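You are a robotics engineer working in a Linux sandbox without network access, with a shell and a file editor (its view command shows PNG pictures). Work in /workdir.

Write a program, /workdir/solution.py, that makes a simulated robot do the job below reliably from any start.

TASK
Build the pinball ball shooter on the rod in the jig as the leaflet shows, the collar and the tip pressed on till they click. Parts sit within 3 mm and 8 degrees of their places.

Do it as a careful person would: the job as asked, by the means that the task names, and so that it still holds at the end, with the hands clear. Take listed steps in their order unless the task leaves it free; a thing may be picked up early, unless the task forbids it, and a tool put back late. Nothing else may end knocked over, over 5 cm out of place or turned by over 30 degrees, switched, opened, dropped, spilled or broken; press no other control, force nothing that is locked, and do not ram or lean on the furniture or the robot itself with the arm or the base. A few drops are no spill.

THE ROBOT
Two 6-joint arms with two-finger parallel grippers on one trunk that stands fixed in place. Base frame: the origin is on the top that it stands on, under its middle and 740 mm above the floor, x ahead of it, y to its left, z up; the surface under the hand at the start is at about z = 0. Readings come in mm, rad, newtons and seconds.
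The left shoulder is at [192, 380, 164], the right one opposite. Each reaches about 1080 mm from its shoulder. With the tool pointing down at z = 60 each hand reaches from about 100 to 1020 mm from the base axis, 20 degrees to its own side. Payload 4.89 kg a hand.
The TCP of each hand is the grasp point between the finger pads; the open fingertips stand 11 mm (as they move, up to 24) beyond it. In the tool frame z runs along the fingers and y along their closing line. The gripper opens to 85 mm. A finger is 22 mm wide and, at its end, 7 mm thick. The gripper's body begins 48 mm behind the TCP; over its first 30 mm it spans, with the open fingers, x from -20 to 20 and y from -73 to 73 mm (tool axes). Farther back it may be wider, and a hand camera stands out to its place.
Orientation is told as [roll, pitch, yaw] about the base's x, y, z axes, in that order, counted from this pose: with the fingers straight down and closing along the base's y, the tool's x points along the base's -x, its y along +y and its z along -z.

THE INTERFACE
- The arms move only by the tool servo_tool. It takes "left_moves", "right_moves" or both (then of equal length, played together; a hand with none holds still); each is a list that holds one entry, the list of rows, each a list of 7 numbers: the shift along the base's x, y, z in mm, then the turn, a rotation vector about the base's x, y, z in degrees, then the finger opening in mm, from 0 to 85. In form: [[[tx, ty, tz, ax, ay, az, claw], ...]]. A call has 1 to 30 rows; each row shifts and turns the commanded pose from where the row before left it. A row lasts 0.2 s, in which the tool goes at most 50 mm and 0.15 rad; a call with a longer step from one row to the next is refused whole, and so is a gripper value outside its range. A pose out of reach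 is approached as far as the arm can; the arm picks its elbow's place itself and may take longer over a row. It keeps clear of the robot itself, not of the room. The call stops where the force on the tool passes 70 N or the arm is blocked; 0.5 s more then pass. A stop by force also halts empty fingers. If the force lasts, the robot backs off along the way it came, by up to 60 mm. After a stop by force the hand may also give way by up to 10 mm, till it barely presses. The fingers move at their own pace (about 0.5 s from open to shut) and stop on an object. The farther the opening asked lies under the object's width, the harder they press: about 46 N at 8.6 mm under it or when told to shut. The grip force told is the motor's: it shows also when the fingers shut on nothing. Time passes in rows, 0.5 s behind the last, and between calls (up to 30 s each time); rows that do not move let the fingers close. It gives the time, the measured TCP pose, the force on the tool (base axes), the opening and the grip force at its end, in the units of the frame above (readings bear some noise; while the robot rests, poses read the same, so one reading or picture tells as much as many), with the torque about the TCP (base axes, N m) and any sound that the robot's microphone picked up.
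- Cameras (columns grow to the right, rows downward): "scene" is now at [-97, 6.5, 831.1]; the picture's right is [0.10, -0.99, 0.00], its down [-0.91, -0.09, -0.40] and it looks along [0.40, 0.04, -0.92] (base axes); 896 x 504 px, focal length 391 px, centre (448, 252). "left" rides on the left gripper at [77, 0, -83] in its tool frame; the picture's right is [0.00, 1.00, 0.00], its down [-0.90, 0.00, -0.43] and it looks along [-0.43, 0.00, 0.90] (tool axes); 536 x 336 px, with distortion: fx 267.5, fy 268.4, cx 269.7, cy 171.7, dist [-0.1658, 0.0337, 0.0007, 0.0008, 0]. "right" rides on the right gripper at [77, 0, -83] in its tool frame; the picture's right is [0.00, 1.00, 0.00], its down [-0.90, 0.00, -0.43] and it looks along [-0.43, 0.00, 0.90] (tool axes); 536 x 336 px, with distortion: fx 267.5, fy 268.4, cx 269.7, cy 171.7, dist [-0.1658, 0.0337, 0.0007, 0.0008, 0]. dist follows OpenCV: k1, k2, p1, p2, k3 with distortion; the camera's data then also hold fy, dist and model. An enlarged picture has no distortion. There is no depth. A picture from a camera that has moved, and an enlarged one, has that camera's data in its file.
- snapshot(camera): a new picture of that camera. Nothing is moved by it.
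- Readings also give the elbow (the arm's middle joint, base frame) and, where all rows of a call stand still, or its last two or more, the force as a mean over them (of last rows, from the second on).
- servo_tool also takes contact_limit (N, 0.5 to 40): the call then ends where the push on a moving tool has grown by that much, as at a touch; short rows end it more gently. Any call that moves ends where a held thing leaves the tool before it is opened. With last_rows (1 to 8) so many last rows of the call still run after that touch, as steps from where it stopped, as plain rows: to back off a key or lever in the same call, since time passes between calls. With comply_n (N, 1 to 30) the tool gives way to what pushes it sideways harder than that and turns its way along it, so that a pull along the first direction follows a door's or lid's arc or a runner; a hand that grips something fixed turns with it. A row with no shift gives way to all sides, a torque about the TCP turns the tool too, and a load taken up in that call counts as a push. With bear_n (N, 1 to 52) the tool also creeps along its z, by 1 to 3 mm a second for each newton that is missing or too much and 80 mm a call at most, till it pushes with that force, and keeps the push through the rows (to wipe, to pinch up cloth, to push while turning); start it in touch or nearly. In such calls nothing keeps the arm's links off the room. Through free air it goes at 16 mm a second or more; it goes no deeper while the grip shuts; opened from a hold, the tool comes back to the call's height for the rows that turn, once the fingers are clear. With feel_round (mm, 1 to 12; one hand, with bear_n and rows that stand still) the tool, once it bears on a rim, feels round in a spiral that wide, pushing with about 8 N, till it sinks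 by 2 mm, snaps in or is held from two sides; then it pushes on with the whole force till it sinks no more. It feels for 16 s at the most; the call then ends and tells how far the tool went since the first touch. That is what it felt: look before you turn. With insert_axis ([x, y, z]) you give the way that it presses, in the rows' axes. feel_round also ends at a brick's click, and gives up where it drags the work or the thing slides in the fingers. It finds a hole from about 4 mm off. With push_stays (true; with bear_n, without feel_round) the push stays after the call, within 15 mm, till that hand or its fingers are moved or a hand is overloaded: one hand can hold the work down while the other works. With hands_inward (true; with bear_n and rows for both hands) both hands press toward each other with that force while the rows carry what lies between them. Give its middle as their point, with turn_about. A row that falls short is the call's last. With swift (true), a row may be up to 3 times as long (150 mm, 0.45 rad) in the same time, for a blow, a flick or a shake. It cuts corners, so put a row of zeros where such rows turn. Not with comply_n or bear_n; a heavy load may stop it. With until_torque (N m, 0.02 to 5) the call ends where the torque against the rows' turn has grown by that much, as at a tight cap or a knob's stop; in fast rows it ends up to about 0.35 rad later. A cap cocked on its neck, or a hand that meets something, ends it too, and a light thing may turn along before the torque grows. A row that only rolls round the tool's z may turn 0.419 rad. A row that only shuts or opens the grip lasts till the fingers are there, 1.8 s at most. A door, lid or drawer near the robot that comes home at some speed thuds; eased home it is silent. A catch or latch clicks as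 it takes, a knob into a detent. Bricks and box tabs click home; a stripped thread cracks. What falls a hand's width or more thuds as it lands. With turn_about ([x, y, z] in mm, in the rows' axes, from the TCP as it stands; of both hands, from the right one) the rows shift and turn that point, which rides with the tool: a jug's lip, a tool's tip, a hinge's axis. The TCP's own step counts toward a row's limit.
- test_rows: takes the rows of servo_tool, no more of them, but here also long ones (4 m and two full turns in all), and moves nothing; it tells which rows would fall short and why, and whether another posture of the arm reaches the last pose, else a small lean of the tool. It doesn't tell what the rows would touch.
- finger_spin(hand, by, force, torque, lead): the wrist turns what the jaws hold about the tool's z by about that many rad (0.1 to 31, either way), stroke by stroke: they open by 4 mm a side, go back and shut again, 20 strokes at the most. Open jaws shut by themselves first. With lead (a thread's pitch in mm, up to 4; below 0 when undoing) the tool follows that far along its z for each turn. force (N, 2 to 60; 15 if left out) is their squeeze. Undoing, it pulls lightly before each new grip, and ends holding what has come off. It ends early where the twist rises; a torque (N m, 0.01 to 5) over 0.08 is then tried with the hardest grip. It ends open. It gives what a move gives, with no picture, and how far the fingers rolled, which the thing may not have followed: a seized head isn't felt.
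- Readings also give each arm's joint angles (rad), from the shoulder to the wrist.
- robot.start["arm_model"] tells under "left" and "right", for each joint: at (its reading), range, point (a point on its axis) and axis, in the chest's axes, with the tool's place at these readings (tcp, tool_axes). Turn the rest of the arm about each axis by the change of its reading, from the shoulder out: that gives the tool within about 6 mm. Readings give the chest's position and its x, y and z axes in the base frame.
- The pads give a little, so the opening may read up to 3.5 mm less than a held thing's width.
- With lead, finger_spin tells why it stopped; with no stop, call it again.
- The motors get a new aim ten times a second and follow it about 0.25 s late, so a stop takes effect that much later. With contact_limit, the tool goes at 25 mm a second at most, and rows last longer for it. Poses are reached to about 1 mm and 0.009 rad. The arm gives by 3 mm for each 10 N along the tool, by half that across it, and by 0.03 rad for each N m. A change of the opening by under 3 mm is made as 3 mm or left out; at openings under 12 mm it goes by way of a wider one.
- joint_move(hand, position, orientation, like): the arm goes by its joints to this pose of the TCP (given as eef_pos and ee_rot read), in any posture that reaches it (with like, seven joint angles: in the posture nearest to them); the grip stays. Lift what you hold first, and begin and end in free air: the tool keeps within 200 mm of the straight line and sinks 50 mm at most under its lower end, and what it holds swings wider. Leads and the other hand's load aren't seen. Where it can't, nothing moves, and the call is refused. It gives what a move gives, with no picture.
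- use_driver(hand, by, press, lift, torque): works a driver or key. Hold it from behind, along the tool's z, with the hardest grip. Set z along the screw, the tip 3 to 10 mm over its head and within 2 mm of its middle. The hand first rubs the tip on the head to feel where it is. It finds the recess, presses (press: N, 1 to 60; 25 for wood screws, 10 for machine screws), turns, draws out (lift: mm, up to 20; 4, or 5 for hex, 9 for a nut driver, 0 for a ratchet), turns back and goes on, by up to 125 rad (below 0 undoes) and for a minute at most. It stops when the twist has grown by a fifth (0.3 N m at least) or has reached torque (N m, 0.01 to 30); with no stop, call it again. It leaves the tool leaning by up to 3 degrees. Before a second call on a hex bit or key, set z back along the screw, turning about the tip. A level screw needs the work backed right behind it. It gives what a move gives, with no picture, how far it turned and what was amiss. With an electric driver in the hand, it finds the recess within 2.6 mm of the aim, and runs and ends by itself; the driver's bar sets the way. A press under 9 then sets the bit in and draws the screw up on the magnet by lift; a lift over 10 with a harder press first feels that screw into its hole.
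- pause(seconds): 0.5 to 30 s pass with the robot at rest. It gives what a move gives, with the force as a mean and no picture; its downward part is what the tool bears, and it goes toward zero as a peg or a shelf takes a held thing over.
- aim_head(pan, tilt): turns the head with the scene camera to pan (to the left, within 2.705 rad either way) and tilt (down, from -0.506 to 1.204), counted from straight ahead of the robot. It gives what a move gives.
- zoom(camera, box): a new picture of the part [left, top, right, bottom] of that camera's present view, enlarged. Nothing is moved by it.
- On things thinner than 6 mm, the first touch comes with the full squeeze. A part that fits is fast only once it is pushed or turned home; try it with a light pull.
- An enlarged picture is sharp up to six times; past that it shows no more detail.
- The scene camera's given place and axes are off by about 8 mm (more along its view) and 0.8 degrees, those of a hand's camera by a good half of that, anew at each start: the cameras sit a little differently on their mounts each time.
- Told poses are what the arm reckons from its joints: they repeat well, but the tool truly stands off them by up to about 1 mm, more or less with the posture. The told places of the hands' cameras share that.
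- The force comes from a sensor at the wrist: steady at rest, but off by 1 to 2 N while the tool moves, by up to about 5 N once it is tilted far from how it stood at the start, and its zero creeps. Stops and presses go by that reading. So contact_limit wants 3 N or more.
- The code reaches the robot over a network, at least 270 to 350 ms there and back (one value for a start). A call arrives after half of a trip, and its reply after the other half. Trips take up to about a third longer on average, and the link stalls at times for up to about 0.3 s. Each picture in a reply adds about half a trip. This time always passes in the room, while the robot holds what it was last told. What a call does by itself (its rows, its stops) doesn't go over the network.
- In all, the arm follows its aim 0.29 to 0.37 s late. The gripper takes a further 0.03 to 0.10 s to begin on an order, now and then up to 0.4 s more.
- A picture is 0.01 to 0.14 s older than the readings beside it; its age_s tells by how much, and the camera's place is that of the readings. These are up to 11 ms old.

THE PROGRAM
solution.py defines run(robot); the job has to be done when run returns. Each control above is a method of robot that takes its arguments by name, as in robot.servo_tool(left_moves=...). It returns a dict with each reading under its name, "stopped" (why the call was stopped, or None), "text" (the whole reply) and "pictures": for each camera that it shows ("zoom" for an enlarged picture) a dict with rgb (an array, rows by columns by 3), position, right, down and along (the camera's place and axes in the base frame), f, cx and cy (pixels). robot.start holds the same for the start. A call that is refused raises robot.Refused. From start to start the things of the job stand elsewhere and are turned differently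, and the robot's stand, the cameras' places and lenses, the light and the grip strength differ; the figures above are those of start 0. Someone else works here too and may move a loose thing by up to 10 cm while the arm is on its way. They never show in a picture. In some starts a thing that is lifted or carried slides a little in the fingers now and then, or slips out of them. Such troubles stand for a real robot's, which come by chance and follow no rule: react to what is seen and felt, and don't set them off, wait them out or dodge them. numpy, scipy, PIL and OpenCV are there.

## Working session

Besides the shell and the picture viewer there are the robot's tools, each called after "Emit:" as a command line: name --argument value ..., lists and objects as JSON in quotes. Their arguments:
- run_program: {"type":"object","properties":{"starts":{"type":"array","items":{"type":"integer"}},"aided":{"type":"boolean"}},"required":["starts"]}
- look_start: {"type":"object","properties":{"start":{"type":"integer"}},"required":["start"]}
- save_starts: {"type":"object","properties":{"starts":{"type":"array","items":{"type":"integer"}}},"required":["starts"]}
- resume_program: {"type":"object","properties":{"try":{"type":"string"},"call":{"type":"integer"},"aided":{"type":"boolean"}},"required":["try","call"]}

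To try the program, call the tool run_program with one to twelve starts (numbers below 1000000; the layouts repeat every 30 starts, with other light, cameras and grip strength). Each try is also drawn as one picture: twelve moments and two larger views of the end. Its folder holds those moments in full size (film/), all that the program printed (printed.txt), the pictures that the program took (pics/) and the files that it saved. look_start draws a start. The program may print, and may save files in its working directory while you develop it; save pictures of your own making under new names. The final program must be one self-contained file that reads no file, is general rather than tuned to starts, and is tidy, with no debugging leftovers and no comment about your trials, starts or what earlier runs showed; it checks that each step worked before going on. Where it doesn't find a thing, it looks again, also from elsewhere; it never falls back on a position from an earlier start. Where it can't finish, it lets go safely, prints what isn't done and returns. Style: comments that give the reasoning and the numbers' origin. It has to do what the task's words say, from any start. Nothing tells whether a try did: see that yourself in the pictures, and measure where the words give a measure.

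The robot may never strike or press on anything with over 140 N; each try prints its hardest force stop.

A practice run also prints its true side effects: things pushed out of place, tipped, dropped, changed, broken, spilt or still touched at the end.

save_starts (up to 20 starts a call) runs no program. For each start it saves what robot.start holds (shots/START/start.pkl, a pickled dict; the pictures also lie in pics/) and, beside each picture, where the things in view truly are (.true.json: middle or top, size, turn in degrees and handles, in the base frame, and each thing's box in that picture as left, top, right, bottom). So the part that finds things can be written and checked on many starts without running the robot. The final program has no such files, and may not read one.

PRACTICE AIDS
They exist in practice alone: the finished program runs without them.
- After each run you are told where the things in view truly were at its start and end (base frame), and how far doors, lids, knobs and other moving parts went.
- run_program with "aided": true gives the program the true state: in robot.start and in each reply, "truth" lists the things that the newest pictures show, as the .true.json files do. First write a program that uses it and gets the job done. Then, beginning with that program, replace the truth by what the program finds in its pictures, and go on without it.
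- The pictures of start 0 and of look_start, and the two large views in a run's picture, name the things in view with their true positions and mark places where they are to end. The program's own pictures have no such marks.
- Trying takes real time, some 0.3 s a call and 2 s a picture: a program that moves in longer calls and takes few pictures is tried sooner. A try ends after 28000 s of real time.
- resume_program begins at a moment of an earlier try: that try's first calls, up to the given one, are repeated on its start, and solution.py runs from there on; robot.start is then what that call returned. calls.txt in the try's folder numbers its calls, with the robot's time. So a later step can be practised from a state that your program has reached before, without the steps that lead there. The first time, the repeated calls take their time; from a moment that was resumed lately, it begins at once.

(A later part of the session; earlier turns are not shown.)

```bash
cd /workdir && cat dev/p1_geom.py dev/p2*.py
```

```text
import re
from collections import Counter, deque
from dataclasses import dataclass, replace
from itertools import islice, product

import cv2
import numpy as np
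from scipy import ndimage, optimize
from scipy.spatial.transform import Rotation

# --------------------------------------------------------------------------------------
# Geometry (mm and rad, base frame, unless a name or a comment says otherwise)
# --------------------------------------------------------------------------------------
UP = np.array([0.0, 0.0, 1.0])
TOOL_DOWN = np.diag([-1.0, 1.0, -1.0])      # the tool's axes at roll = pitch = yaw = 0
HANDS = ("right", "left")


def turn(vector):
    return Rotation.from_rotvec(vector).as_matrix()


def heading(angle):
    return np.array([np.cos(angle), np.sin(angle), 0.0])


def bearing(vector):
    return np.arctan2(vector[1], vector[0])


def unit(vector):
    return vector / np.linalg.norm(vector, axis=-1, keepdims=True)


def wrap(angle, period=2 * np.pi):
    return (angle + period / 2) % period - period / 2


def attitude(azimuth, lean):
    """Tool axes with the wrist leaning toward `azimuth` and the camera on the upper side.
    A negative lean tips the wrist the other way, with the camera underneath."""
    return turn(azimuth * UP) @ turn([0, lean, 0]) @ TOOL_DOWN


# --------------------------------------------------------------------------------------
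# The arms. Link lengths and joint ranges are those of robot.start["arm_model"], whose
# third joint is a dummy; the left arm is the mirror image of the right one.
# --------------------------------------------------------------------------------------
SHOULDER = np.array([60.0, -420.0, 164.0])
UPPER_ARM, FOREARM, SIDE_STEP, WRIST_STEP, HAND_LENGTH = 425.0, 392.0, 134.0, 100.0, 242.0
# Ranges less a reserve of about 0.1 rad. The elbow stays bent, with 15 mm of reach to spare,
# and the wrist off its singular pose.
JOINT_LOW = np.array([-2.87, -1.55, 0.38, -1.05, 0.25, -2.95])
JOINT_HIGH = np.array([2.87, 1.85, 2.76, 4.66, 2.87, 2.95])
MIRROR = {"right": np.array([1.0, 1.0, 1.0]), "left": np.array([1.0, -1.0, 1.0])}


def other(hand):
    return HANDS[hand == "right"]


def wrist_out(joints):
    """How far the wrist is out from the base's axis. Over that axis the smallest step of the tool
    would swing the whole arm round."""
    _, lift, elbow, pitch, _, _ = joints.T
    return UPPER_ARM * np.sin(lift) + FOREARM * np.sin(lift + elbow) + WRIST_STEP * np.cos(lift + elbow - pitch)


def usable(joints):
    """Which postures may be aimed at. On the way the arm may eat into the reserves."""
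    return np.all((joints > JOINT_LOW) & (joints < JOINT_HIGH), axis=-1) & (wrist_out(joints) > 70)


def forward(hand, joints):
    """TCP, tool axes and the landmarks of the links for an (n, 6) array of joint angles."""
    pan, lift, elbow, pitch, swing, roll = np.atleast_2d(joints).T[:, :, None]
    out = np.cos(pan) * [1, 0, 0] + np.sin(pan) * [0, 1, 0]
    side = np.cross(UP, out)
    at_elbow = SHOULDER + UPPER_ARM * (np.sin(lift) * out + np.cos(lift) * UP)
    at_wrist = at_elbow + FOREARM * (np.sin(lift + elbow) * out + np.cos(lift + elbow) * UP)
    dip = lift + elbow - pitch
    ahead = np.cos(dip) * out - np.sin(dip) * UP
    below = -np.sin(dip) * out - np.cos(dip) * UP
    z = np.sin(swing) * below + np.cos(swing) * side
    across = np.sin(swing) * side - np.cos(swing) * below
    x = np.sin(roll) * across - np.cos(roll) * ahead
    y = np.sin(roll) * ahead + np.cos(roll) * across
    tcp = at_wrist + SIDE_STEP * side + WRIST_STEP * ahead + HAND_LENGTH * z
    m = MIRROR[hand]
    axes = np.stack([x * m, y * m * m[1], z * m], axis=2)
    return tcp * m, axes, (SHOULDER * m + 0 * tcp, at_elbow * m, at_wrist * m, side * m, ahead * m)


def inverse(hand, tcp, axes):
    """Elbow-up joint angles, (n, 6), for n poses; rows of NaN where a pose is out of range."""
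    m = MIRROR[hand]
    axes = np.reshape(axes, (-1, 3, 3))
    x, z = axes[:, :, 0] * m, axes[:, :, 2] * m
    hub = np.atleast_2d(tcp) * m - HAND_LENGTH * z - SHOULDER
    x, z = np.broadcast_to(x, hub.shape), np.broadcast_to(z, hub.shape)

    def dot(a, b):
        return np.sum(a * b, axis=1)

    with np.errstate(invalid="ignore", divide="ignore"):
        pan = wrap(bearing(hub.T) - np.arcsin(SIDE_STEP / np.hypot(hub[:, 0], hub[:, 1])))
        out = np.stack([np.cos(pan), np.sin(pan), 0 * pan], axis=1)
        side = np.cross(UP, out)
        swing = np.arccos(dot(z, side))
        dip = np.arctan2(-dot(z, out), -z[:, 2])
        ahead = np.cos(dip)[:, None] * out - np.sin(dip)[:, None] * UP
        reach, rise = dot(hub - WRIST_STEP * ahead, out), hub[:, 2] - WRIST_STEP * ahead[:, 2]
        elbow = np.arccos((reach**2 + rise**2 - UPPER_ARM**2 - FOREARM**2) / (2 * UPPER_ARM * FOREARM))
        lift = np.arctan2(reach, rise) - np.arctan2(FOREARM * np.sin(elbow), UPPER_ARM + FOREARM * np.cos(elbow))
        roll = np.arctan2(dot(x, np.cross(ahead, z)), -dot(x, ahead))
        joints = np.stack([pan, lift, elbow, lift + elbow - dip, swing, roll], axis=1)
        joints[~usable(joints)] = np.nan
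    return joints


def finger_reach(opening):
    """How far the fingertips stand beyond the TCP: 11 mm open, 24 mm shut, on the arc of
    their 57 mm parallel links."""
    return np.sqrt(57.0**2 - (opening / 2 - 4.5) ** 2) - 32.5


def hand_bubbles(opening):
    """The hand as spheres in the tool frame, a row each: x, y, z, radius and the gap to keep.
    The sizes are read from pictures of the gripper and rounded up."""
    tip, half = finger_reach(opening), opening / 2
    both = (-1, 1)
    pads = [(7 * i, j * (half + 3.6), tip - 4, 4, 2) for i in both for j in both]
    fingers = [(4 * i, j * (half + 6.5), tip - back, 7.5, 2) for i in both for j in both for back in (13, 25, 37)]
    knuckle, heel = np.array([half + 27.5, tip - 49]), np.array([55 + 0.1 * opening, -65 - 0.3 * opening])
    outer = [(7 * i, j * y, z, 9, 3) for i in both for j in both for y, z in np.linspace(knuckle, heel, 4)]
    inner = [(0, j * y, z, 19, 3) for j in both for y, z in np.linspace([half + 8, tip - 56], [22, -86], 3)]
    palm = [(0, 0, -64, 18, 3), (0, 0, -118, 43, 5)]
    fittings = [(84, 0, -98, 21, 6), (55, 0, -114, 14, 6), (-43, 0, -95, 19, 3), (-43, 0, -110, 19, 3)]
    wrist = [(0, 0, -z, 45, 10) for z in (145, 178, 211, 244, 270)]
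    return np.array(pads + fingers + outer + inner + palm + fittings + wrist)


def bubbles(hand, joints, opening):
    """A whole arm as spheres: centres (n, k, 3), radii and gaps, from the fingertips inward."""
    tcp, axes, (shoulder, elbow, wrist, side, ahead) = forward(hand, joints)
    on_hand = hand_bubbles(opening)
    centres = [tcp[:, None] + on_hand[:, :3] @ axes.transpose(0, 2, 1)]
    radii, gaps = list(on_hand[:, 3]), list(on_hand[:, 4])
    links = ((wrist + SIDE_STEP * side - 25 * ahead, wrist + SIDE_STEP * side + 60 * ahead, 46, 3),
             (wrist - 20 * side, wrist + 90 * side, 46, 4),
             (wrist + 7 * side, elbow + 7 * side, 48, 9),
             (elbow + 10 * side, elbow + 155 * side, 66, 4),
             (elbow + 138 * side, shoulder + 138 * side, 56, 8),
             (shoulder + 150 * side, shoulder, 66, 4),
             (shoulder - 50 * UP, shoulder - 100 * UP, 68, 2))
    for a, b, radius, count in links:
        centres.append(a[:, None] + np.linspace(0, 1, count)[:, None] * (b - a)[:, None])
        radii += [radius] * count
        gaps += [14] * count
    return np.concatenate(centres, axis=1), np.array(radii), np.array(gaps)


# Ranges of spheres, in the order in which bubbles() lists them.
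FINGERS, KNUCKLES, BODY, GRIPPER = slice(0, 16), slice(16, 32), slice(38, 49), slice(0, 46)
HAND_AND_WRIST, LONG_LINKS, MOVING = slice(0, 56), slice(59, None), slice(0, -3)


def spacing(points, centres):
    """Distances from points (..., n, 3) to centres (..., m, 3), as (..., n, m)."""
    square = (np.sum(points**2, -1)[..., None] + np.sum(centres**2, -1)[..., None, :]
              - 2 * points @ np.swapaxes(centres, -1, -2))
    return np.sqrt(np.maximum(square, 0))


# --------------------------------------------------------------------------------------
# The room, as named solids. A solid is a function that gives the distance of points.
# --------------------------------------------------------------------------------------
def capsule(a, b, radius):
    a, b = np.array(a, float), np.array(b, float)

    def distance(points):
        share = np.clip((points - a) @ (b - a) / ((b - a) @ (b - a) + 1e-9), 0, 1)
        return np.linalg.norm(points - a - share[..., None] * (b - a), axis=-1) - radius
    return distance


def slab(centre, size, yaw=0.0, rounding=0.0):
    """A box turned about z; `rounding` rounds its upright edges, up to a cylinder."""
    half, axes = np.array(size) / 2 - [rounding, rounding, 0], turn(yaw * UP)

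    def distance(points):
        over = np.abs((points - centre) @ axes) - half
        flat = np.hypot(np.maximum(over[..., 0], 0), np.maximum(over[..., 1], 0)) - rounding
        return np.hypot(np.maximum(flat, 0), np.maximum(over[..., 2], 0))
    return distance


def union(solids):
    return lambda points: np.min([solid(points) for solid in solids], axis=0)


def half_space(point, outward):
    return lambda points: (points - point) @ outward


def easel(foot, facing):
    """A leaflet: an A3 sheet that leans back on a stand, as a wedge. `foot` is the middle of
    its lower edge and `facing` the way from its front to its back."""
    axes = turn(facing * UP)

    def distance(points):
        deep, wide, high = np.moveaxis((points - foot) @ axes, -1, 0)
        profile = np.max([high * 0.485 - deep * 0.875, high - 265, deep - 193], axis=0)
        return np.hypot(np.maximum(profile, 0), np.maximum(np.abs(wide) - 210, 0))
    return distance


ARM_BASES = [capsule(SHOULDER * mirror * [1, 1, 0], SHOULDER * mirror, 68) for mirror in MIRROR.values()]
PLINTHS = {hand: slab(SHOULDER * MIRROR[hand] * [1, 1, 0] + 50 * UP, [152, 152, 100]) for hand in HANDS}


class Room:
    """What the arms have to keep clear of, and ways through it."""

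    def __init__(self):
        # The robot's own trunk: a round foot, a plate on it and a mast that leans back.
        self.solids = {"table": half_space(np.zeros(3), UP),
                       "foot": slab([0, 0, 36], [104, 104, 72], rounding=52),
                       "plate": slab([-22, 0, 84], [196, 56, 26]),
                       "mast": capsule([0, 0, 95], [-150, 0, 750], 26),
                       "head": capsule([-150, -60, 830], [-150, 60, 830], 110)}
        self.joints, self.parks = {}, {}
        self.random = np.random.default_rng(0)

    def idle_arm(self, hand, parked=False):
        """Spheres of the arm that isn't `hand`, where it is or where it would be parked."""
        centres, radii, _ = bubbles(other(hand), (self.parks if parked else self.joints)[other(hand)], 85)
        return centres[0], radii

    def clearances(self, hand, joints, opening, instead=(), touch=(), parked=False):
        """The free distance round each moving sphere in each posture, and the gaps to keep. Solids
        `instead` stand in for those of the same name; those in `touch` don't hinder the fingers."""
        joints = np.atleast_2d(joints)
        valid = wrist_out(joints) > 55
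        centres, radii, gaps = bubbles(hand, joints[valid], opening)
        moving = centres[:, MOVING]
        others, sizes = self.idle_arm(hand, parked)
        nearest = (spacing(moving, others) - sizes).min(axis=2)
        own = spacing(centres[:, GRIPPER], centres[:, LONG_LINKS]) - radii[LONG_LINKS] - 10
        nearest[:, GRIPPER] = np.minimum(nearest[:, GRIPPER], own.min(axis=2))
        for name, solid in {**self.solids, **dict(instead)}.items():
            if solid:
                # The arms' bases stand in the unsurveyed ground, so only hands are kept out of it.
                which = HAND_AND_WRIST if name.startswith("unseen") else slice(None)
                distance = solid(moving[:, which])
                if name in touch:
                    distance[:, FINGERS] = np.inf
                nearest[:, which] = np.minimum(nearest[:, which], distance)
        result = np.full((len(joints), moving.shape[1]), -999.0)
        result[valid] = nearest - radii[MOVING]
        return result, gaps[MOVING]

    def leeway(self, *arguments, **options):
        """For each posture the least clearance, as a multiple of the gap to keep: 1 is enough."""
        clearances, gaps = self.clearances(*arguments, **options)
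        return (clearances / gaps).min(axis=1)

    def crowding(self, hand, joints, opening):
        """A cost for postures that the robot may refuse; about 2 where it is as likely as not. As
        test_rows tells, it keeps the hand off a square plinth under the other arm, and some 6 mm
        from the links of both, the knuckles 22 mm."""
        centres, radii, _ = bubbles(hand, joints, opening)
        idle, gripper = self.idle_arm(hand, True)[0], centres[:, GRIPPER]
        gaps = np.minimum(*((spacing(gripper, arm[..., LONG_LINKS, :]) - radii[LONG_LINKS]).min(axis=2) - 6
                            for arm in (centres, idle)))
        gaps[:, KNUCKLES] -= 16
        gaps = np.minimum(gaps, PLINTHS[other(hand)](gripper)) - radii[GRIPPER]
        return np.maximum(16 - np.nan_to_num(gaps.min(axis=1)), 0) / 8

    def unhidden(self, eyes, points, ignore=()):
        """Whether the straight lines from points to eyes pass all solids."""
        eyes, points = np.broadcast_arrays(np.atleast_2d(eyes), np.atleast_2d(points))
        samples = points[:, None] + np.linspace(0, 1, 36)[:, None] ** 1.5 * (eyes - points)[:, None]
        return np.all([solid(samples).min(axis=1) > 1 for name, solid in self.solids.items()
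                       if name not in ("table", "block", "pegs", *ignore) and not name.startswith("unseen")], axis=0)

    def in_sight(self, hand, joints, eyes, points, ignore=()):
        """Whether they also pass the idle arm, and the fingers and long links of the arm that
        looks (`joints`: one posture, or one for each line)."""
        eyes, points = np.broadcast_arrays(np.atleast_2d(eyes), np.atleast_2d(points))
        rays = (eyes - points)[:, None]
        own, radii, _ = bubbles(hand, joints, 85)
        idle = self.idle_arm(hand)[0]
        clear = self.unhidden(eyes, points, ignore)
        for centres, sizes in ((own[:, FINGERS], radii[FINGERS] + 5), (own[:, LONG_LINKS], radii[LONG_LINKS]),
                               (idle[BODY.start:], radii[BODY.start:])):
            offsets = centres - points[:, None]
            shares = np.clip(np.sum(offsets * rays, axis=2) / np.sum(rays**2, axis=2), 0, 1)
            clear &= np.all(np.linalg.norm(offsets - shares[..., None] * rays, axis=2) > sizes, axis=1)
        return clear

    @staticmethod
    def between(a, b, step=0.02):
        count = int(np.abs(b - a).max() / step) + 2
        return a + np.linspace(0, 1, count)[:, None] * (b - a)
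< truncated lines 306-494 >
...15, -30, 45):
        lean = np.radians(degrees)
        # The part's axis runs through the pad's lowest corner, or its end when upright.
        corner = np.array([-(PAD_HALF_WIDTH - 1) * np.clip(degrees / 40, -1, 1), 0, finger_reach(2 * part.radius)])
        height = part.grip_height + (PAD_HALF_WIDTH - abs(corner[0])) * abs(np.sin(lean))
        for azimuth in AZIMUTHS:
            axes, cost = attitude(azimuth, lean), abs(degrees - (40 if to_rod else 30)) / 30
            yield Pose(pose.place(height * UP) - axes @ corner, axes), 2 * part.radius, cost


def holds(part, pose, to_rod):
    """Ways to hold a lying part, as (azimuth, width, place, leans, cost). The rod needs it across
    the body, with the camera at the upper end. For a mere move the housing may also be taken by
    its flange's edges, and the others either way round, by one end only, or by their two end
    faces; off centre if they have rolled up against something."""
    way, leans = bearing(pose.axes[:, 2]), range(-36, 13, 12) if to_rod else range(-48, 49, 12)
    if to_rod or part is HOUSING:
        yield way + np.pi, 2 * part.radius, pose.place(part.length * (0.7 if part is HOUSING else 0.5) * UP), leans, 0
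    for azimuth in () if to_rod else (way, way + np.pi):
        if part is HOUSING:
            yield azimuth, FLANGE[np.argmin(np.abs(pose.axes[2, :2]))], pose.place(FLANGE[2] / 2 * UP), leans, 0.5
            continue
        for share in (0.5, 0.25, 0.75, 0.1, 0.9):
            yield azimuth, 2 * part.radius, pose.place(part.length * share * UP), leans, 2 * abs(share - 0.5)
        for aside in (0, 5, -5, 8, -8):
            place = middle_of(part, pose) + aside * heading(azimuth + np.pi / 2)
            yield azimuth + np.pi / 2, part.length, place, (-15, -8, 0, 8, 15) if aside else leans, 1 + abs(aside) / 10


def lying_grips(part, pose, to_rod):
    """The same for a part on its side. The pad's lowest corner passes 2 mm over the table, and
    the stretch of it that is level with the part's axis is centred on the place to be held."""
    depth = part.radius - 2.0
    for azimuth, width, place, leans, cost in holds(part, pose, to_rod):
        for degrees in leans:
            lean, side = np.radians(abs(degrees)), np.copysign(1, degrees)
            axes, slope = attitude(azimuth, side * lean), max(np.tan(lean), 1e-6)
            corner = np.array([-PAD_HALF_WIDTH * side, 0, finger_reach(width)])
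            away = min(depth / slope, (2 * PAD_HALF_WIDTH - depth * np.sin(lean)) / np.cos(lean))
            at = place - depth * UP + side * (away - depth * slope) / 2 * heading(azimuth) - axes @ corner
            yield Pose(at, axes), width, cost + abs(degrees - (-24 if to_rod else 0)) / 60


def way_up(axes, slant):
    """The hand's shift for each mm that it rises: straight up, or also back toward its wrist."""
    return UP - slant * axes[..., 2] * [1, 1, 0]


def hover_height(part, pose):
    """How far over its gripping pose the hand waits: the fingertips clear the part by 25 mm."""
    return 25 + (part.length - part.grip_height if pose.upright else 2 * part.radius)


def lowest_on_rod(part, held):
    """The lowest height to which the hand can lead the part (`held` is its pose in the tool
    frame) before the rod's top comes too near the palm or the camera."""
    spheres = hand_bubbles(2 * part.radius)[BODY]
    x, y, z = held.inverted().place(spheres[:, :3]).T
    room = (spheres[:, 3] + spheres[:, 4] + 4) ** 2 - x**2 - y**2
    return max([part.seat, *(ROD_TOP - z + np.sqrt(np.abs(room)))[room > 0]])


def angles_between(axes, others):
    """The angles by which each of `axes` differs from the nearest of `others`; pi if there is none."""
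    traces = np.einsum("nij,mij->nm", axes, np.reshape(others, (-1, 3, 3)))
    return np.arccos(np.clip((traces.max(axis=1, initial=-1) - 1) / 2, -1, 1))


NO_ROD = {"rod": None, "stack": None}       # for a hand that goes down round them


class Planner:
    def __init__(self, room, jig, hand):
        self.room, self.jig = room, jig     # the jig's x points at the leaflet, its y along its length
        self.hand = hand                    # the one at work; the other is parked
        self.tried = []                     # grips chosen so far; if the part is still there, one has failed

    @staticmethod
    def postures(hand, tools, rise=0.0, slant=0.0):
        at, axes = np.array([tool.at for tool in tools]), np.array([tool.axes for tool in tools])
        return inverse(hand, at + rise * way_up(axes, slant), axes)

    def column(self, hand, tools, rises, opening, instead, touch=(), slant=0.0):
        """Leeway (at most 3) of each tool pose when it is raised by each of `rises`."""
        least = np.full(len(tools), 3.0)
        for rise in rises:
            alive = least >= 1
            if alive.any():
                joints = self.postures(hand, tools, rise, slant)[alive]
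                least[alive] = np.minimum(least[alive], self.room.leeway(hand, joints, opening, instead, touch, True))
        return least

    def crowding(self, hand, tools, opening, rise, slant=0.0):
        return np.maximum(*(self.room.crowding(hand, self.postures(hand, tools, up, slant), opening) for up in (0, rise)))

    def travel_cost(self, hand, tools, start=None):
        start = self.room.joints[hand] if start is None else start
        return 0.08 * np.nan_to_num(np.linalg.norm(self.postures(hand, tools) - start, axis=1), nan=99)

    def on_table(self, hand, part, pose, tools, opening, slant=0.0):
        """Leeway of the fingers' way down beside a part that rests at `pose`."""
        height = ground_of(part, pose)[2]
        supports = ["table"] + [thing.name for thing in (BLOCK, JIG) if height > thing.length - 3]
        rises = np.linspace(0, hover_height(part, pose) + 15, 5)
        flange = flange_of(pose) if part is HOUSING else None
        return self.column(hand, tools, rises, opening, {part.name: flange}, supports, slant)

    def blind(self, part, pose, tools, slant):
        """For which of the tool poses the camera wouldn't see the part while the hand waits over it."""
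        eyes = [tool.place(CAMERA_AT) + hover_height(part, pose) * way_up(tool.axes, slant) for tool in tools]
        return ~self.room.unhidden(eyes, middle_of(part, pose), (part.name,))

    def down_the_rod(self, hand, tools, rises, opening, start=None, extra=0.0):
        """The tool poses whose way down the rod is free, with their costs, the best first."""
        leeway = self.column(hand, tools, rises, opening, NO_ROD)
        costs = self.travel_cost(hand, tools, start) + 0.4 * (3 - leeway) + extra
        return [(tools[k], costs[k]) for k in np.argsort(costs) if leeway[k] >= 1]

    def grips(self, part, pose, to_rod):
        """The grips that the room allows, the best first. A spring or the collar on its side may
        go on with either end up."""
        either_end = to_rod and not pose.upright and part not in (HOUSING, TIP)
        candidates = [(*found, seen_as) for seen_as in [pose, swung(part, pose, np.pi)][:1 + either_end]
                      for found in (upright_grips if pose.upright else lying_grips)(part, seen_as, to_rod)]
        failed = [grip for grip in self.tried if to_rod == (grip.goal is None)
                  and np.linalg.norm(middle_of(part, grip.tool @ grip.held) - middle_of(part, pose)) < 4]
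        result = []
        for hand, width in product(HANDS, {c[1] for c in candidates}):
            rest = [c for c in candidates if c[1] == width]
            spoilt = [grip.tool.axes for grip in failed if grip.hand == hand]
            for tightness, (side_room, slant) in enumerate(APPROACHES):
                if not rest or slant and ground_of(part, pose)[2] > 5:      # on the block it may stand on a peg
                    break
                tools, opening = [c[0] for c in rest], width + 2 * side_room
                leeway = self.on_table(hand, part, pose, tools, opening, slant)
                unlike = angles_between(np.array([tool.axes for tool in tools]), spoilt)
                costs = (self.travel_cost(hand, tools) + 0.8 * (hand != self.hand) + 4 * np.maximum(0.5 - unlike, 0)
                         + 0.4 * (3 - leeway) + 0.5 * tightness + 2 * self.blind(part, pose, tools, slant)
                         + self.crowding(hand, tools, opening, hover_height(part, pose), slant))
                result += [Grip(hand, tool, tool.inverted() @ seen_as, width, opening, slant, own_cost + cost)
                           for (tool, _, own_cost, seen_as), gap, cost, angle in zip(rest, leeway, costs, unlike)
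                           if gap >= 1 and angle > 0.05]
                rest = [c for c, gap in zip(rest, leeway) if -10 < gap < 1]
        return sorted(result, key=lambda grip: grip.cost)

    def onto_rod(self, hand, part, held, start=None):
        """Tool poses, with their costs, that put the held part's lower face at the rod's top, and
        how far down it can be led from there: a hand that is nearly level has to stop higher up.
        The housing goes on askew only if it has to, since it must then be turned afterward."""
        tools = [self.jig @ standing(ROD_TOP * UP, spin) @ held.inverted() for spin in AZIMUTHS]
        askew = np.abs(wrap(AZIMUTHS - np.pi / 2, np.pi)) * (part is HOUSING)
        for stop in (0, 10, 30, 55, 100):
            depth = max(ROD_TOP - lowest_on_rod(part, held) - stop, ROD_TOP - TIP.seat)
            ways = self.down_the_rod(hand, tools, np.linspace(45, -depth, 5), 2 * part.radius + 16, start,
                                     2 * (askew > 0.01) + askew + stop / 60)
            if ways:
                break
        return ways, depth

    def straight_to_rod(self, part, pose, most_fall=60):
        """A spring may slide the last 60 mm by itself, which is less than a hand's width."""
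        best, tried = None, Counter()
        for grip in self.grips(part, pose, True):
            kind = (grip.hand, round(grip.held.axes[2, 2], 2))
            if best and grip.cost > best.cost:
                break
            # Round parts in the same hold have the same ways onto the rod, so two tries tell.
            if tried[kind] >= (12 if part is HOUSING else 2):
                continue
            tried[kind] += 1
            ways, depth = self.onto_rod(grip.hand, part, grip.held, inverse(grip.hand, grip.tool.at, grip.tool.axes)[0])
            if ways and ROD_TOP - depth - part.seat <= most_fall and (not best or grip.cost + ways[0][1] < best.cost):
                best = replace(grip, cost=grip.cost + ways[0][1])
        return best

    def ways_across_table(self, part, pose, grips):
        """Ways to move the part, with one of the grips, to an open spot from where it can go on."""
        ground = ground_of(part, pose)
        spots = self.jig.place([(x, y, 0) for x in range(-160, 101, 40) for y in range(-320, 321, 40)])
        free = np.min([solid(spots + z * UP) for name, solid in self.room.solids.items()
                       for z in (10, 90) if name not in ("table", part.name)], axis=0)
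        spots, free = spots[free > 55], free[free > 55]
        order = np.argsort(np.linalg.norm(spots - ground, axis=1) - 3 * np.minimum(free, 110))
        for spot, spin in product(spots[order[:30]], np.radians([0, 45, -45, 90, -90, 135, -135, 180])):
            goal = swung(part, pose, spin).shifted(spot - ground)
            for hand in dict.fromkeys(grip.hand for grip in grips):
                own = [grip for grip in grips if grip.hand == hand]
                tools, opening = [goal @ grip.held.inverted() for grip in own], max(grip.width for grip in own) + 12
                fine = self.on_table(hand, part, goal, tools, opening) >= 1
                fine &= self.crowding(hand, tools, opening, hover_height(part, goal)) == 0
                onward = fine.any() and self.straight_to_rod(part, goal)
                if onward:
                    grip = own[np.argmax(fine)]
                    yield replace(grip, goal=goal, cost=grip.cost + onward.cost + 1.5)

    def propped(self, part, pose):
        """Whether a lying part may have one end up on the block or the jig. Its slope doesn't show."""
        ends = pose.place([(0, 0, 0), part.length * UP])
        return not pose.upright and any(self.room.solids[thing.name](ends).min() < part.radius / 2
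                                        for thing in (BLOCK, JIG) if thing.name in self.room.solids)

    def plan(self, part, pose):
        """The best grip, or None. A move across the table is weighed if no direct grip is good, and
        only if that doesn't help is a propped part, or a longer slide down the rod, accepted."""
        options = [] if self.propped(part, pose) else list(filter(None, [self.straight_to_rod(part, pose)]))
        if not options or options[0].cost > 3.5:
            options += islice(self.ways_across_table(part, pose, self.grips(part, pose, False)[:30]), 16)
        return min(options, key=lambda grip: grip.cost, default=None) or self.straight_to_rod(part, pose, ROD_TOP)

    def choose_parks(self):
        """For each arm a folded posture that keeps its shoulder and hand far from the work."""
        work = self.jig.place([(x, y, 200) for x in (-120, 100) for y in (-250, 0, 250)])
        for hand in HANDS:
            pans = np.linspace(JOINT_LOW[0] + 0.1, JOINT_HIGH[0] - 0.1, 29)
            options = np.array([[pan, *FOLDED] for pan in pans])
            centres, radii, _ = bubbles(hand, options, 85)
            distance = (spacing(centres, work) - radii[:, None]).min(axis=1)
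            merit = np.minimum(distance, 300).mean(axis=1) - 6 * np.abs(pans - self.room.joints[hand][0])
            free = self.room.clearances(hand, options, 85)[0].min(axis=1) > 35
            self.room.parks[hand] = self.room.joints[hand]
            for index in np.argsort(-merit):
                if free[index] and self.room.route(hand, options[index], 85):
                    self.room.parks[hand] = options[index]
                    break


FOLDED = (-0.15, 0.5, 0.35, np.pi / 2, 0.0)     # the joints after the first: upright, hand down


def furnish(room, jig):
    """What follows from the jig's place. The table is 800 mm deep, with the jig 480 mm from
    the wall; beyond the surveyed width there may be other work as tall as a leaflet."""
    facing = bearing(jig.axes[:, 0])
    room.solids["jig"] = slab(jig.place(JIG_SIZE[2] / 2 * UP), JIG_SIZE + [0, 0, 2], facing)
    room.solids["rod"] = capsule(jig.at, jig.place(ROD_TOP * UP), 6)
    room.solids["wall"] = half_space(jig.place([465, 0, 0]), -jig.axes[:, 0])
    for side in (-1, 1):
        room.solids[f"unseen {side}"] = slab(jig.place([0, side * 940, 0]), [1000, 1000, 70], facing)
        room.solids[f"unseen {side} far"] = slab(jig.place([0, side * 1070, 0]), [1000, 1000, 170], facing)
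        room.solids[f"unseen {side} back"] = slab(jig.place([630, side * 980, 0]), [1000, 1000, 550], facing)
```

```bash
cd /workdir && sed -n 300,361p dev/p1_geom.py; sed -n 1,135p dev/p2_plan.py
```

```text
        return clear

    @staticmethod
    def between(a, b, step=0.02):
        count = int(np.abs(b - a).max() / step) + 2
        return a + np.linspace(0, 1, count)[:, None] * (b - a)

    def route(self, hand, goal, opening, load=0.0):
        """Postures that lead from where the arm is to `goal`, or None: straight in joint space if
        that is free, else by a detour. A held part stands out from the fingertips by `load`."""
        start = self.joints[hand]
        if not usable(goal):
            return None
        ends, gaps = self.clearances(hand, [start, goal], opening)
        heights = forward(hand, [start, goal])[0][:, 2]

        def free(a, b, step=0.02):
            # Near a tight end a sphere may be as close to things as it is at that end. The hand
            # doesn't dip toward the table, where a part may have been moved.
            path = self.between(a, b, step)
            allowed = np.min([end - 1.5 + 60 * np.abs(path - pose).max(axis=1, keepdims=True)
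                              for end, pose in zip(ends, (start, goal))], axis=0)
            return (forward(hand, path)[0][:, 2].min() > min(*heights, 150) - 10
                    and np.all(self.clearances(hand, path, opening)[0] >= np.minimum(allowed, wanted)))

        def shifted(joints, by):
            tcp, axes, _ = forward(hand, joints)
            return inverse(hand, tcp + by, axes)

        def exits(joints):
            """The posture itself, and the openest ones to which the hand can be drawn from it."""
            ways = [UP] + [unit(UP + slope * heading(k * np.pi / 4)) for slope in (0.4, 1.2) for k in range(8)]
            options = shifted(joints, np.array([length * way for length in (70, 180) for way in ways]))
            room = np.minimum(self.clearances(hand, options, opening)[0] - wanted, 20).min(axis=1)
            return [joints] + [options[k] for k in np.argsort(-room, kind="stable")[:12]
                               if room[k] > 0 and free(joints, options[k])][:3]

        # In transit the lagging arm cuts corners, so it keeps 35 mm, or 18 if there's no such way.
        for berth in (35.0, 18.0):
            wanted = np.full(len(gaps), berth)
            wanted[FINGERS] += load
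            ways = [[]] + [[shifted(end, max(top - height, 0) * UP)[0] for end, height in zip((start, goal), heights)]
                           for top in (130, 200, 270, 340, 420)]
            for way in ways:
                way = [start, *way, goal]
                if not np.isnan(way).any() and all(free(a, b) for a, b in zip(way, way[1:])):
                    return way
            # Random stations round the direct way, with the arm drawn in or raised.
            heads, tails = exits(start), exits(goal)
            stations = start + self.random.uniform(0, 1, (600, 6)) * (goal - start)
            stations += self.random.normal([0, -0.2, -0.2, -0.4, 0, 0], 0.4, (600, 6))
            stations = stations[usable(stations) & np.all(self.clearances(hand, stations, opening)[0] > wanted, axis=1)]
            stations = sorted(stations, key=lambda s: np.linalg.norm(s - start) + np.linalg.norm(s - goal))
            for station in heads[1:] + tails[1:] + stations[:50]:
                links = []
                for options in (heads, tails):
                    links += [next((end for end in options if free(end, station, 0.1) and free(end, station)), None)]
                    if links[-1] is None:
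                        break
                else:
                    return [start, links[0], station, links[1], goal]
        return None


# --------------------------------------------------------------------------------------
# The parts. Sizes are measured in enlarged pictures; the seats follow from stacking the
# parts, in the leaflet's order, on the knob that stands out of the jig.
# --------------------------------------------------------------------------------------
ROD_TOP = 196.0
JIG_SIZE = np.array([70.0, 110.0, 28.0])
BLOCK_SIZE = np.array([150.0, 60.0, 10.0])      # the board on whose peg the long spring waits
FLANGE = np.array([56.0, 44.0, 5.0])


@dataclass(frozen=True)
class Part:
    name: str
    radius: float               # where it is gripped
    length: float
    seat: float = 0.0           # height of its lower face in the finished shooter
    grip_height: float = 0.0    # of the fingers' lowest corner over that face
    clicks: bool = False


SHORT_SPRING = Part("short spring", 9.0, 19.0, 32.0, 3.0)
HOUSING = Part("housing", 9.25, 45.0, 51.0, 22.0)
LONG_SPRING = Part("long spring", 7.0, 67.0, 96.0, 30.0)
COLLAR = Part("collar", 9.0, 10.0, 164.0, 2.0, clicks=True)
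TIP = Part("tip", 8.0, 22.0, 180.5, 3.0, clicks=True)
PARTS = (SHORT_SPRING, HOUSING, LONG_SPRING, COLLAR, TIP)
# These two stay where they are, but they are looked for in the same way.
JIG = Part("jig", JIG_SIZE[0] / 2, JIG_SIZE[2])
BLOCK = Part("block", BLOCK_SIZE[1] / 2, BLOCK_SIZE[2])


@dataclass
class Pose:
    """A frame. A part's origin is the middle of its lower face, its z its own axis and its x,
    for the housing, the flange's length."""
    at: np.ndarray
    axes: np.ndarray

    def __matmul__(self, other):
        return Pose(self.at + self.axes @ other.at, self.axes @ other.axes)

    def inverted(self):
        return Pose(-self.axes.T @ self.at, self.axes.T)

    def place(self, points):
        return self.at + np.asarray(points, float) @ self.axes.T

    def shifted(self, by):
        return Pose(self.at + by, self.axes)

    @property
    def upright(self):
        return self.axes[2, 2] > 0.9


def standing(at, yaw=0.0):
    return Pose(np.array(at, float), turn(yaw * UP))


def lying(part, ground, yaw, edge=0):
    """A part on its side over a point, with its upper end toward `yaw`. The housing then slopes,
    since it rests on one of its flange's edges."""
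    slope = np.arctan2(FLANGE[edge] / 2 - part.radius, part.length - FLANGE[2]) if part is HOUSING else 0
    axes = turn(yaw * UP) @ turn([0, np.pi / 2 + slope, 0]) @ turn(edge * np.pi / 2 * UP)
    height = part.radius * np.cos(slope) + part.length / 2 * np.sin(slope)
    return Pose(ground + height * UP - part.length / 2 * axes[:, 2], axes)


def middle_of(part, pose):
    return pose.place(part.length / 2 * UP)


def ground_of(part, pose):
    """The point of its support under a resting part."""
    if pose.upright:
        return pose.at
    return middle_of(part, pose) * [1, 1, 0] + (pose.place(part.length * UP)[2] - part.radius) * UP


def swung(part, pose, angle):
    """The part turned about the vertical through its middle."""
    axes = turn(angle * UP) @ pose.axes
    return Pose(middle_of(part, pose) - part.length / 2 * axes[:, 2], axes)


def flange_of(pose):
    back, plate = pose.inverted(), slab(FLANGE[2] / 2 * UP, FLANGE + [0, 0, 2], rounding=8)
    return lambda points: plate(back.place(points))


def solid_of(part, pose):
    size, rounding = (BLOCK_SIZE, 0) if part is BLOCK else ([2 * part.radius] * 2 + [part.length], part.radius)
    back, body = pose.inverted(), slab(part.length / 2 * UP, size, rounding=rounding)
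    return union([lambda points: body(back.place(points))] + [flange_of(pose)] * (part is HOUSING))


def pegs_of(block):
    """The block has a peg in its middle and one 50 mm toward either this or that end."""
    return union([slab(block.place([x, 0, 15]), [10, 10, 12], rounding=5) for x in (-50, 0, 50)])


# --------------------------------------------------------------------------------------
# Choosing a grip. With the tool leaning by 40 degrees the hand camera looks straight down
# the held part's bore, and the rod passes the palm, so that a part can be led down to its
# seat. Other leans are taken as the room demands. A part that lies on its side is gripped
# from above and turned upright by tipping the whole hand.
# --------------------------------------------------------------------------------------
CAMERA_AT = np.array([77.0, 0.0, -83.0])
CAMERA_AXES = Rotation.from_matrix(np.array([[0, 1, 0], [-0.903, 0, -0.43], [-0.43, 0, 0.903]]).T).as_matrix()
PAD_HALF_WIDTH = 11.0
AZIMUTHS = np.radians(np.arange(0, 360, 7.5))
# Ways down beside a part: the room per finger, and the slant (see way_up). The later ones serve
# in tight spots and under overhangs.
APPROACHES = ((8.0, 0.0), (5.0, 0.0), (3.0, 0.0), (5.0, 1.5), (3.0, 1.5))


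@dataclass
class Grip:
    hand: str
    tool: Pose          # the tool's pose as the fingers shut
    held: Pose          # the part's pose in the tool frame
    width: float        # of the part between the pads
    opening: float      # on the way down
    slant: float        # of that way
    cost: float
    goal: Pose = None   # the part's pose where it is to be let go, for a move across the table


def upright_grips(part, pose, to_rod):
    """Tool poses that would hold a standing part, as (pose, width, cost)."""
    for degrees in (40, 32, 48, 24, 12, 0) if to_rod else (30, 15, 0, -15, -30, 45):
        lean = np.radians(degrees)
        # The part's axis runs through the pad's lowest corner, or its end when upright.
```

```bash
cd /workdir && cat dev/p3_motion.py dev/p4_view.py
```

```text
# --------------------------------------------------------------------------------------
# Moving the arms
# --------------------------------------------------------------------------------------
class Setback(Exception):
    """A step went wrong in a way that a fresh look and another try may mend."""


class DeadEnd(Exception):
    """A step can't be done, however often it is tried."""


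def step_between(a, b):
    return np.r_[b.at - a.at, Rotation.from_matrix(b.axes @ a.axes.T).as_rotvec(degrees=True)]


def stride(step):
    """A step's length, with the turn counted so that a row's two limits (50 mm, 0.15 rad) agree."""
    return max(np.linalg.norm(step[:3]), 5.9 * np.linalg.norm(step[3:]))


class Arms:
    REST = np.zeros(6)

    def __init__(self, robot, room):
        self.robot, self.room, self.readings = robot, room, {}
        self.claw = dict.fromkeys(HANDS, 85.0)      # the opening that each hand was last told
        self.trails = {hand: deque(maxlen=12) for hand in HANDS}    # the postures that it came by
        self.clicks = 0
        self.note(robot.start)

    def note(self, reply):
        self.readings.update(reply)
        self.clicks += sum(line.startswith("heard") and ("snap" in line or "click" in line)
                           for line in reply["text"].splitlines())
        for hand in HANDS:
            self.room.joints[hand] = np.delete(self.readings[f"{hand}_joint angles"], 2)

    def tool(self, hand):
        return Pose(np.array(self.readings[f"{hand}_eef_pos"], float),
                    Rotation.from_euler("xyz", self.readings[f"{hand}_ee_rot"]).as_matrix() @ TOOL_DOWN)

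    def force(self, hand):
        return np.array(self.readings[f"{hand}_wrist_force"], float)

    def opening(self, hand):
        return self.readings[f"{hand}_opening"]

    def play(self, hand, steps, **options):
        """Runs the steps, a row each. True if a touch that was asked for ended them."""
        for first in range(0, len(steps), 30):
            rows = [[*map(float, step), float(self.claw[hand])] for step in steps[first:first + 30]]
            try:
                reply = self.robot.servo_tool(**{f"{hand}_moves": [rows]}, **options)
            except self.robot.Refused as refusal:
                raise Setback(f"a move was refused: {refusal}") from refusal
            self.note(reply)
            if reply["stopped"]:
                if "as was asked" in reply["text"]:
                    return True
                raise Setback(f"a move was stopped: {reply['stopped']}")
        return False

    def line(self, hand, goal, pace=30.0, **options):
        """Straight to a tool pose, at `pace` mm a row. Steps count from the measured pose, so
        the half millimetre by which the arm falls short doesn't add up."""
        step = step_between(self.tool(hand), goal)
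        count = max(int(np.ceil(stride(step) / pace)), 1)
        return self.play(hand, [step / count] * count + [self.REST], **options)

    def shift(self, hand, by, pace=30.0, **options):
        return self.line(hand, self.tool(hand).shifted(by), pace, **options)

    def fingers(self, hand, opening):
        if opening != self.claw[hand] or abs(opening - self.opening(hand)) > 3:
            self.claw[hand] = opening
            self.play(hand, [self.REST])
        return self.opening(hand)

    def would_reach(self, hand, way, goals):
        """Asks the robot, which has its own rules for keeping clear of itself, whether it would
        get to the last of the poses `way` and on to each of `goals`."""
        way = way[::-(len(way) // 24 + 1)][::-1]
        poses = [self.tool(hand), *way, *goals]
        rows = [[*map(float, step_between(a, b)), float(self.claw[hand])] for a, b in zip(poses, poses[1:])]
        try:
            text = self.robot.test_rows(**{f"{hand}_moves": [rows]})["text"]
        except self.robot.Refused:
            return False
        short = re.findall(r"\d+", text.partition("fall short:")[2].partition("(")[0])
        return all(int(row) < len(way) for row in short)

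    def go(self, hand, goal, load=0.0, then=()):
        """To a posture, round whatever is in the way; slowly where things are near. False, with
        nothing moved, if there is no way there and on to the tool poses `then`."""
        way = self.room.route(hand, goal, self.opening(hand), load)
        if way is None:
            return False
        stations, steps = [self.tool(hand)], []
        for a, b in zip(way, way[1:]):
            path = self.room.between(a, b, 0.008)
            poses = [Pose(*pose) for pose in zip(*forward(hand, path)[:2])]
            paces = np.clip(self.room.clearances(hand, path, self.opening(hand))[0].min(axis=1), 20, 45)
            for pose, after, pace in zip(poses, poses[1:] + [None], paces):
                if after is None or stride(step_between(stations[-1], after)) > pace:
                    steps.append(step_between(stations[-1], pose))
                    stations.append(pose)
            steps.append(self.REST)
        if not self.would_reach(hand, stations[1:], then):
            return False
        self.trails[hand].extend(way[:-1])
        self.play(hand, steps)
        if self.short_of(hand, stations[-1]) > 15:
            raise Setback("the arm didn't get where it was sent")
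        return True

    def reach(self, hand, tool, load=0.0, then=()):
        return self.go(hand, inverse(hand, tool.at, tool.axes)[0], load, then)

    def park(self, hand):
        """Folds the arm away. From a corner with no direct way out it first goes back the way it came."""
        trail = list(self.trails[hand])
        while not self.go(hand, self.room.parks[hand]):
            if not trail:
                raise Setback(f"there is no way to park the {hand} arm")
            self.go(hand, trail.pop())
        self.fingers(hand, 85)

    def short_of(self, hand, tool):
        return stride(step_between(self.tool(hand), tool))


# --------------------------------------------------------------------------------------
# Taking pictures. Only the hand cameras are used: they can go where the view is free, and
# their mounting error can be measured against the jig.
# --------------------------------------------------------------------------------------
SURVEY_RAY = np.array([0.0, -0.17, 0.985])      # camera axes: 10 degrees up, clear of the fingers
GRIP_RAY = np.array([0.0, 0.216, 0.976])        # between the fingers, as a held part is seen
FAINT_EDGE = 0.035      # change of brightness per pixel that counts half; the grain gives a third of it


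def sample(image, pixels):
    """The image between its pixels, for a two-dimensional array of them; 0 outside."""
    return cv2.remap(image, pixels.real.astype(np.float32), pixels.imag.astype(np.float32), cv2.INTER_LINEAR)


def told_pose(picture):
    return Pose(np.array(picture["position"], float),
                Rotation.from_matrix(np.array([picture[key] for key in ("right", "down", "along")]).T).as_matrix())


class View:
    """An enlarged (hence undistorted) picture. Pixels are complex numbers, column + i row."""

    def __init__(self, picture, tool, mount):
        self.tool, self.camera = tool, tool @ mount
        self.focal, self.centre = picture["f"], complex(picture["cx"] - 0.5, picture["cy"] - 0.5)
        self.rgb = cv2.GaussianBlur(np.asarray(picture["rgb"], np.float32), (0, 0), 1.0)
        red, _, blue = np.moveaxis(self.rgb, 2, 0)
        self.warmth = (red - blue) / (red + blue + 20)
        self.shade = np.log(self.rgb.mean(axis=2) + 10)
        # Slopes of the logarithm don't depend on the light. Squaring them as complex numbers
        # makes an edge look the same whichever side is the brighter, which on metal changes.
        logs = np.log(self.rgb + 15)
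        slopes = (cv2.Sobel(logs, -1, 1, 0) + 1j * cv2.Sobel(logs, -1, 0, 1)) / 8
        field = np.mean(slopes**2, axis=2) / (np.mean(np.abs(slopes) ** 2, axis=2) + FAINT_EDGE**2)
        self.fields = {0: np.dstack([field.real, field.imag]).astype(np.float32)}
        self.busy = np.abs(field).astype(np.float32)

    def edges(self, pixels, blur):
        """Strength (up to 1) and doubled direction of the edges, spread over `blur` pixels."""
        blur = round(blur * 2) / 2
        if blur not in self.fields:
            self.fields[blur] = cv2.GaussianBlur(self.fields[0], (0, 0), blur)
        return sample(self.fields[blur], pixels) @ [1, 1j]

    def project(self, points):
        x, y, depth = np.moveaxis((points - self.camera.at) @ self.camera.axes, -1, 0)
        return self.centre + self.focal * (x + 1j * y) / np.maximum(depth, 1)

    def inside(self, pixels, margin=0):
        rows, columns = self.rgb.shape[:2]
        return ((pixels.real >= margin) & (pixels.real < columns - 1 - margin)
                & (pixels.imag >= margin) & (pixels.imag < rows - 1 - margin))

    def scale(self, point):
        """Pixels per mm at a point."""
        return self.focal / ((point - self.camera.at) @ self.camera.axes[:, 2])


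class Eyes:
    def __init__(self, robot, arms):
        self.robot, self.arms, self.room = robot, arms, arms.room
        self.lenses = {hand: robot.start["pictures"][hand] for hand in HANDS}
        self.mounts = {hand: arms.tool(hand).inverted() @ told_pose(self.lenses[hand]) for hand in HANDS}

    def camera(self, hand):
        return self.arms.tool(hand) @ self.mounts[hand]

    def picture(self, hand, point=None, height=None):
        """Enlarged so that `height` mm round the point fill the picture; without one, all of it."""
        lens = self.lenses[hand]
        size = np.array(lens["rgb"].shape[1::-1], float)
        middle, half = size / 2, size / 2
        if point is not None:
            x, y, depth = self.camera(hand).inverted().place(point)
            square = (x * x + y * y) / depth**2
            bend = 1 + lens["dist"][0] * square + lens["dist"][1] * square**2
            half = half * np.clip(lens["f"] * height / depth / size[1], 1 / 6, 1)
            middle = np.clip([lens["cx"], lens["cy"]] + lens["f"] * bend * np.array([x, y]) / depth, half, size - half)
        reply = self.robot.zoom(camera=hand, box=[float(edge) for edge in (*(middle - half), *(middle + half))])
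        return View(reply["pictures"]["zoom"], self.arms.tool(hand), self.mounts[hand])

    def viewpoints(self, hand, point, distance, slants, ray, ignore, unlike):
        """Free postures that see the point along `ray`, slanted by so many degrees from straight
        above (either way). Those come first that are turned well away from the views `unlike`,
        then those of the earlier slants, then the nearer ones."""
        ray = CAMERA_AXES @ ray
        plumb = np.arctan2(-ray[0], ray[2])
        options = [(attitude(azimuth, plumb + np.radians(sign * slant)), rank) for rank, slant in enumerate(slants)
                   for sign in ((1, -1) if slant else (1,)) for azimuth in AZIMUTHS[::2]]
        axes, ranks = map(np.array, zip(*options))
        eyes = point - distance * axes @ ray
        joints = inverse(hand, eyes - axes @ self.mounts[hand].at, axes)
        free = self.room.clearances(hand, joints, 85)[0].min(axis=1) > 25
        free[free] = self.room.in_sight(hand, joints[free], eyes[free], point, ignore)
        costs = (np.linalg.norm(joints - self.room.joints[hand], axis=1) + 2 * ranks
                 + 12 * np.maximum(1.5 - angles_between(axes, [view.tool.axes for view in unlike]), 0))
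        return joints[free][np.argsort(costs[free])]

    def face(self, hand, point, distance, slants, ignore=(), unlike=(), ray=SURVEY_RAY):
        """Goes to the best viewpoint in reach, if there is one, and opens the fingers out of the view.
        If there is no way to any, the arm may be in a corner, so it tries anew from its park."""
        postures = self.viewpoints(hand, point, distance, slants, ray, ignore, unlike)[:6]
        for anew in (False, True) if len(postures) else ():
            if anew:
                self.arms.park(hand)
            if any(self.arms.go(hand, posture) for posture in postures):
                self.arms.fingers(hand, 85)
                return True
        return False

    def look(self, hand, point, height, distance, slants, ignore=(), unlike=()):
        """A picture of the point from a viewpoint of that kind, or None if there is none."""
        if self.face(hand, point, distance, slants, ignore, unlike):
            return self.picture(hand, point, height)
        return None
```

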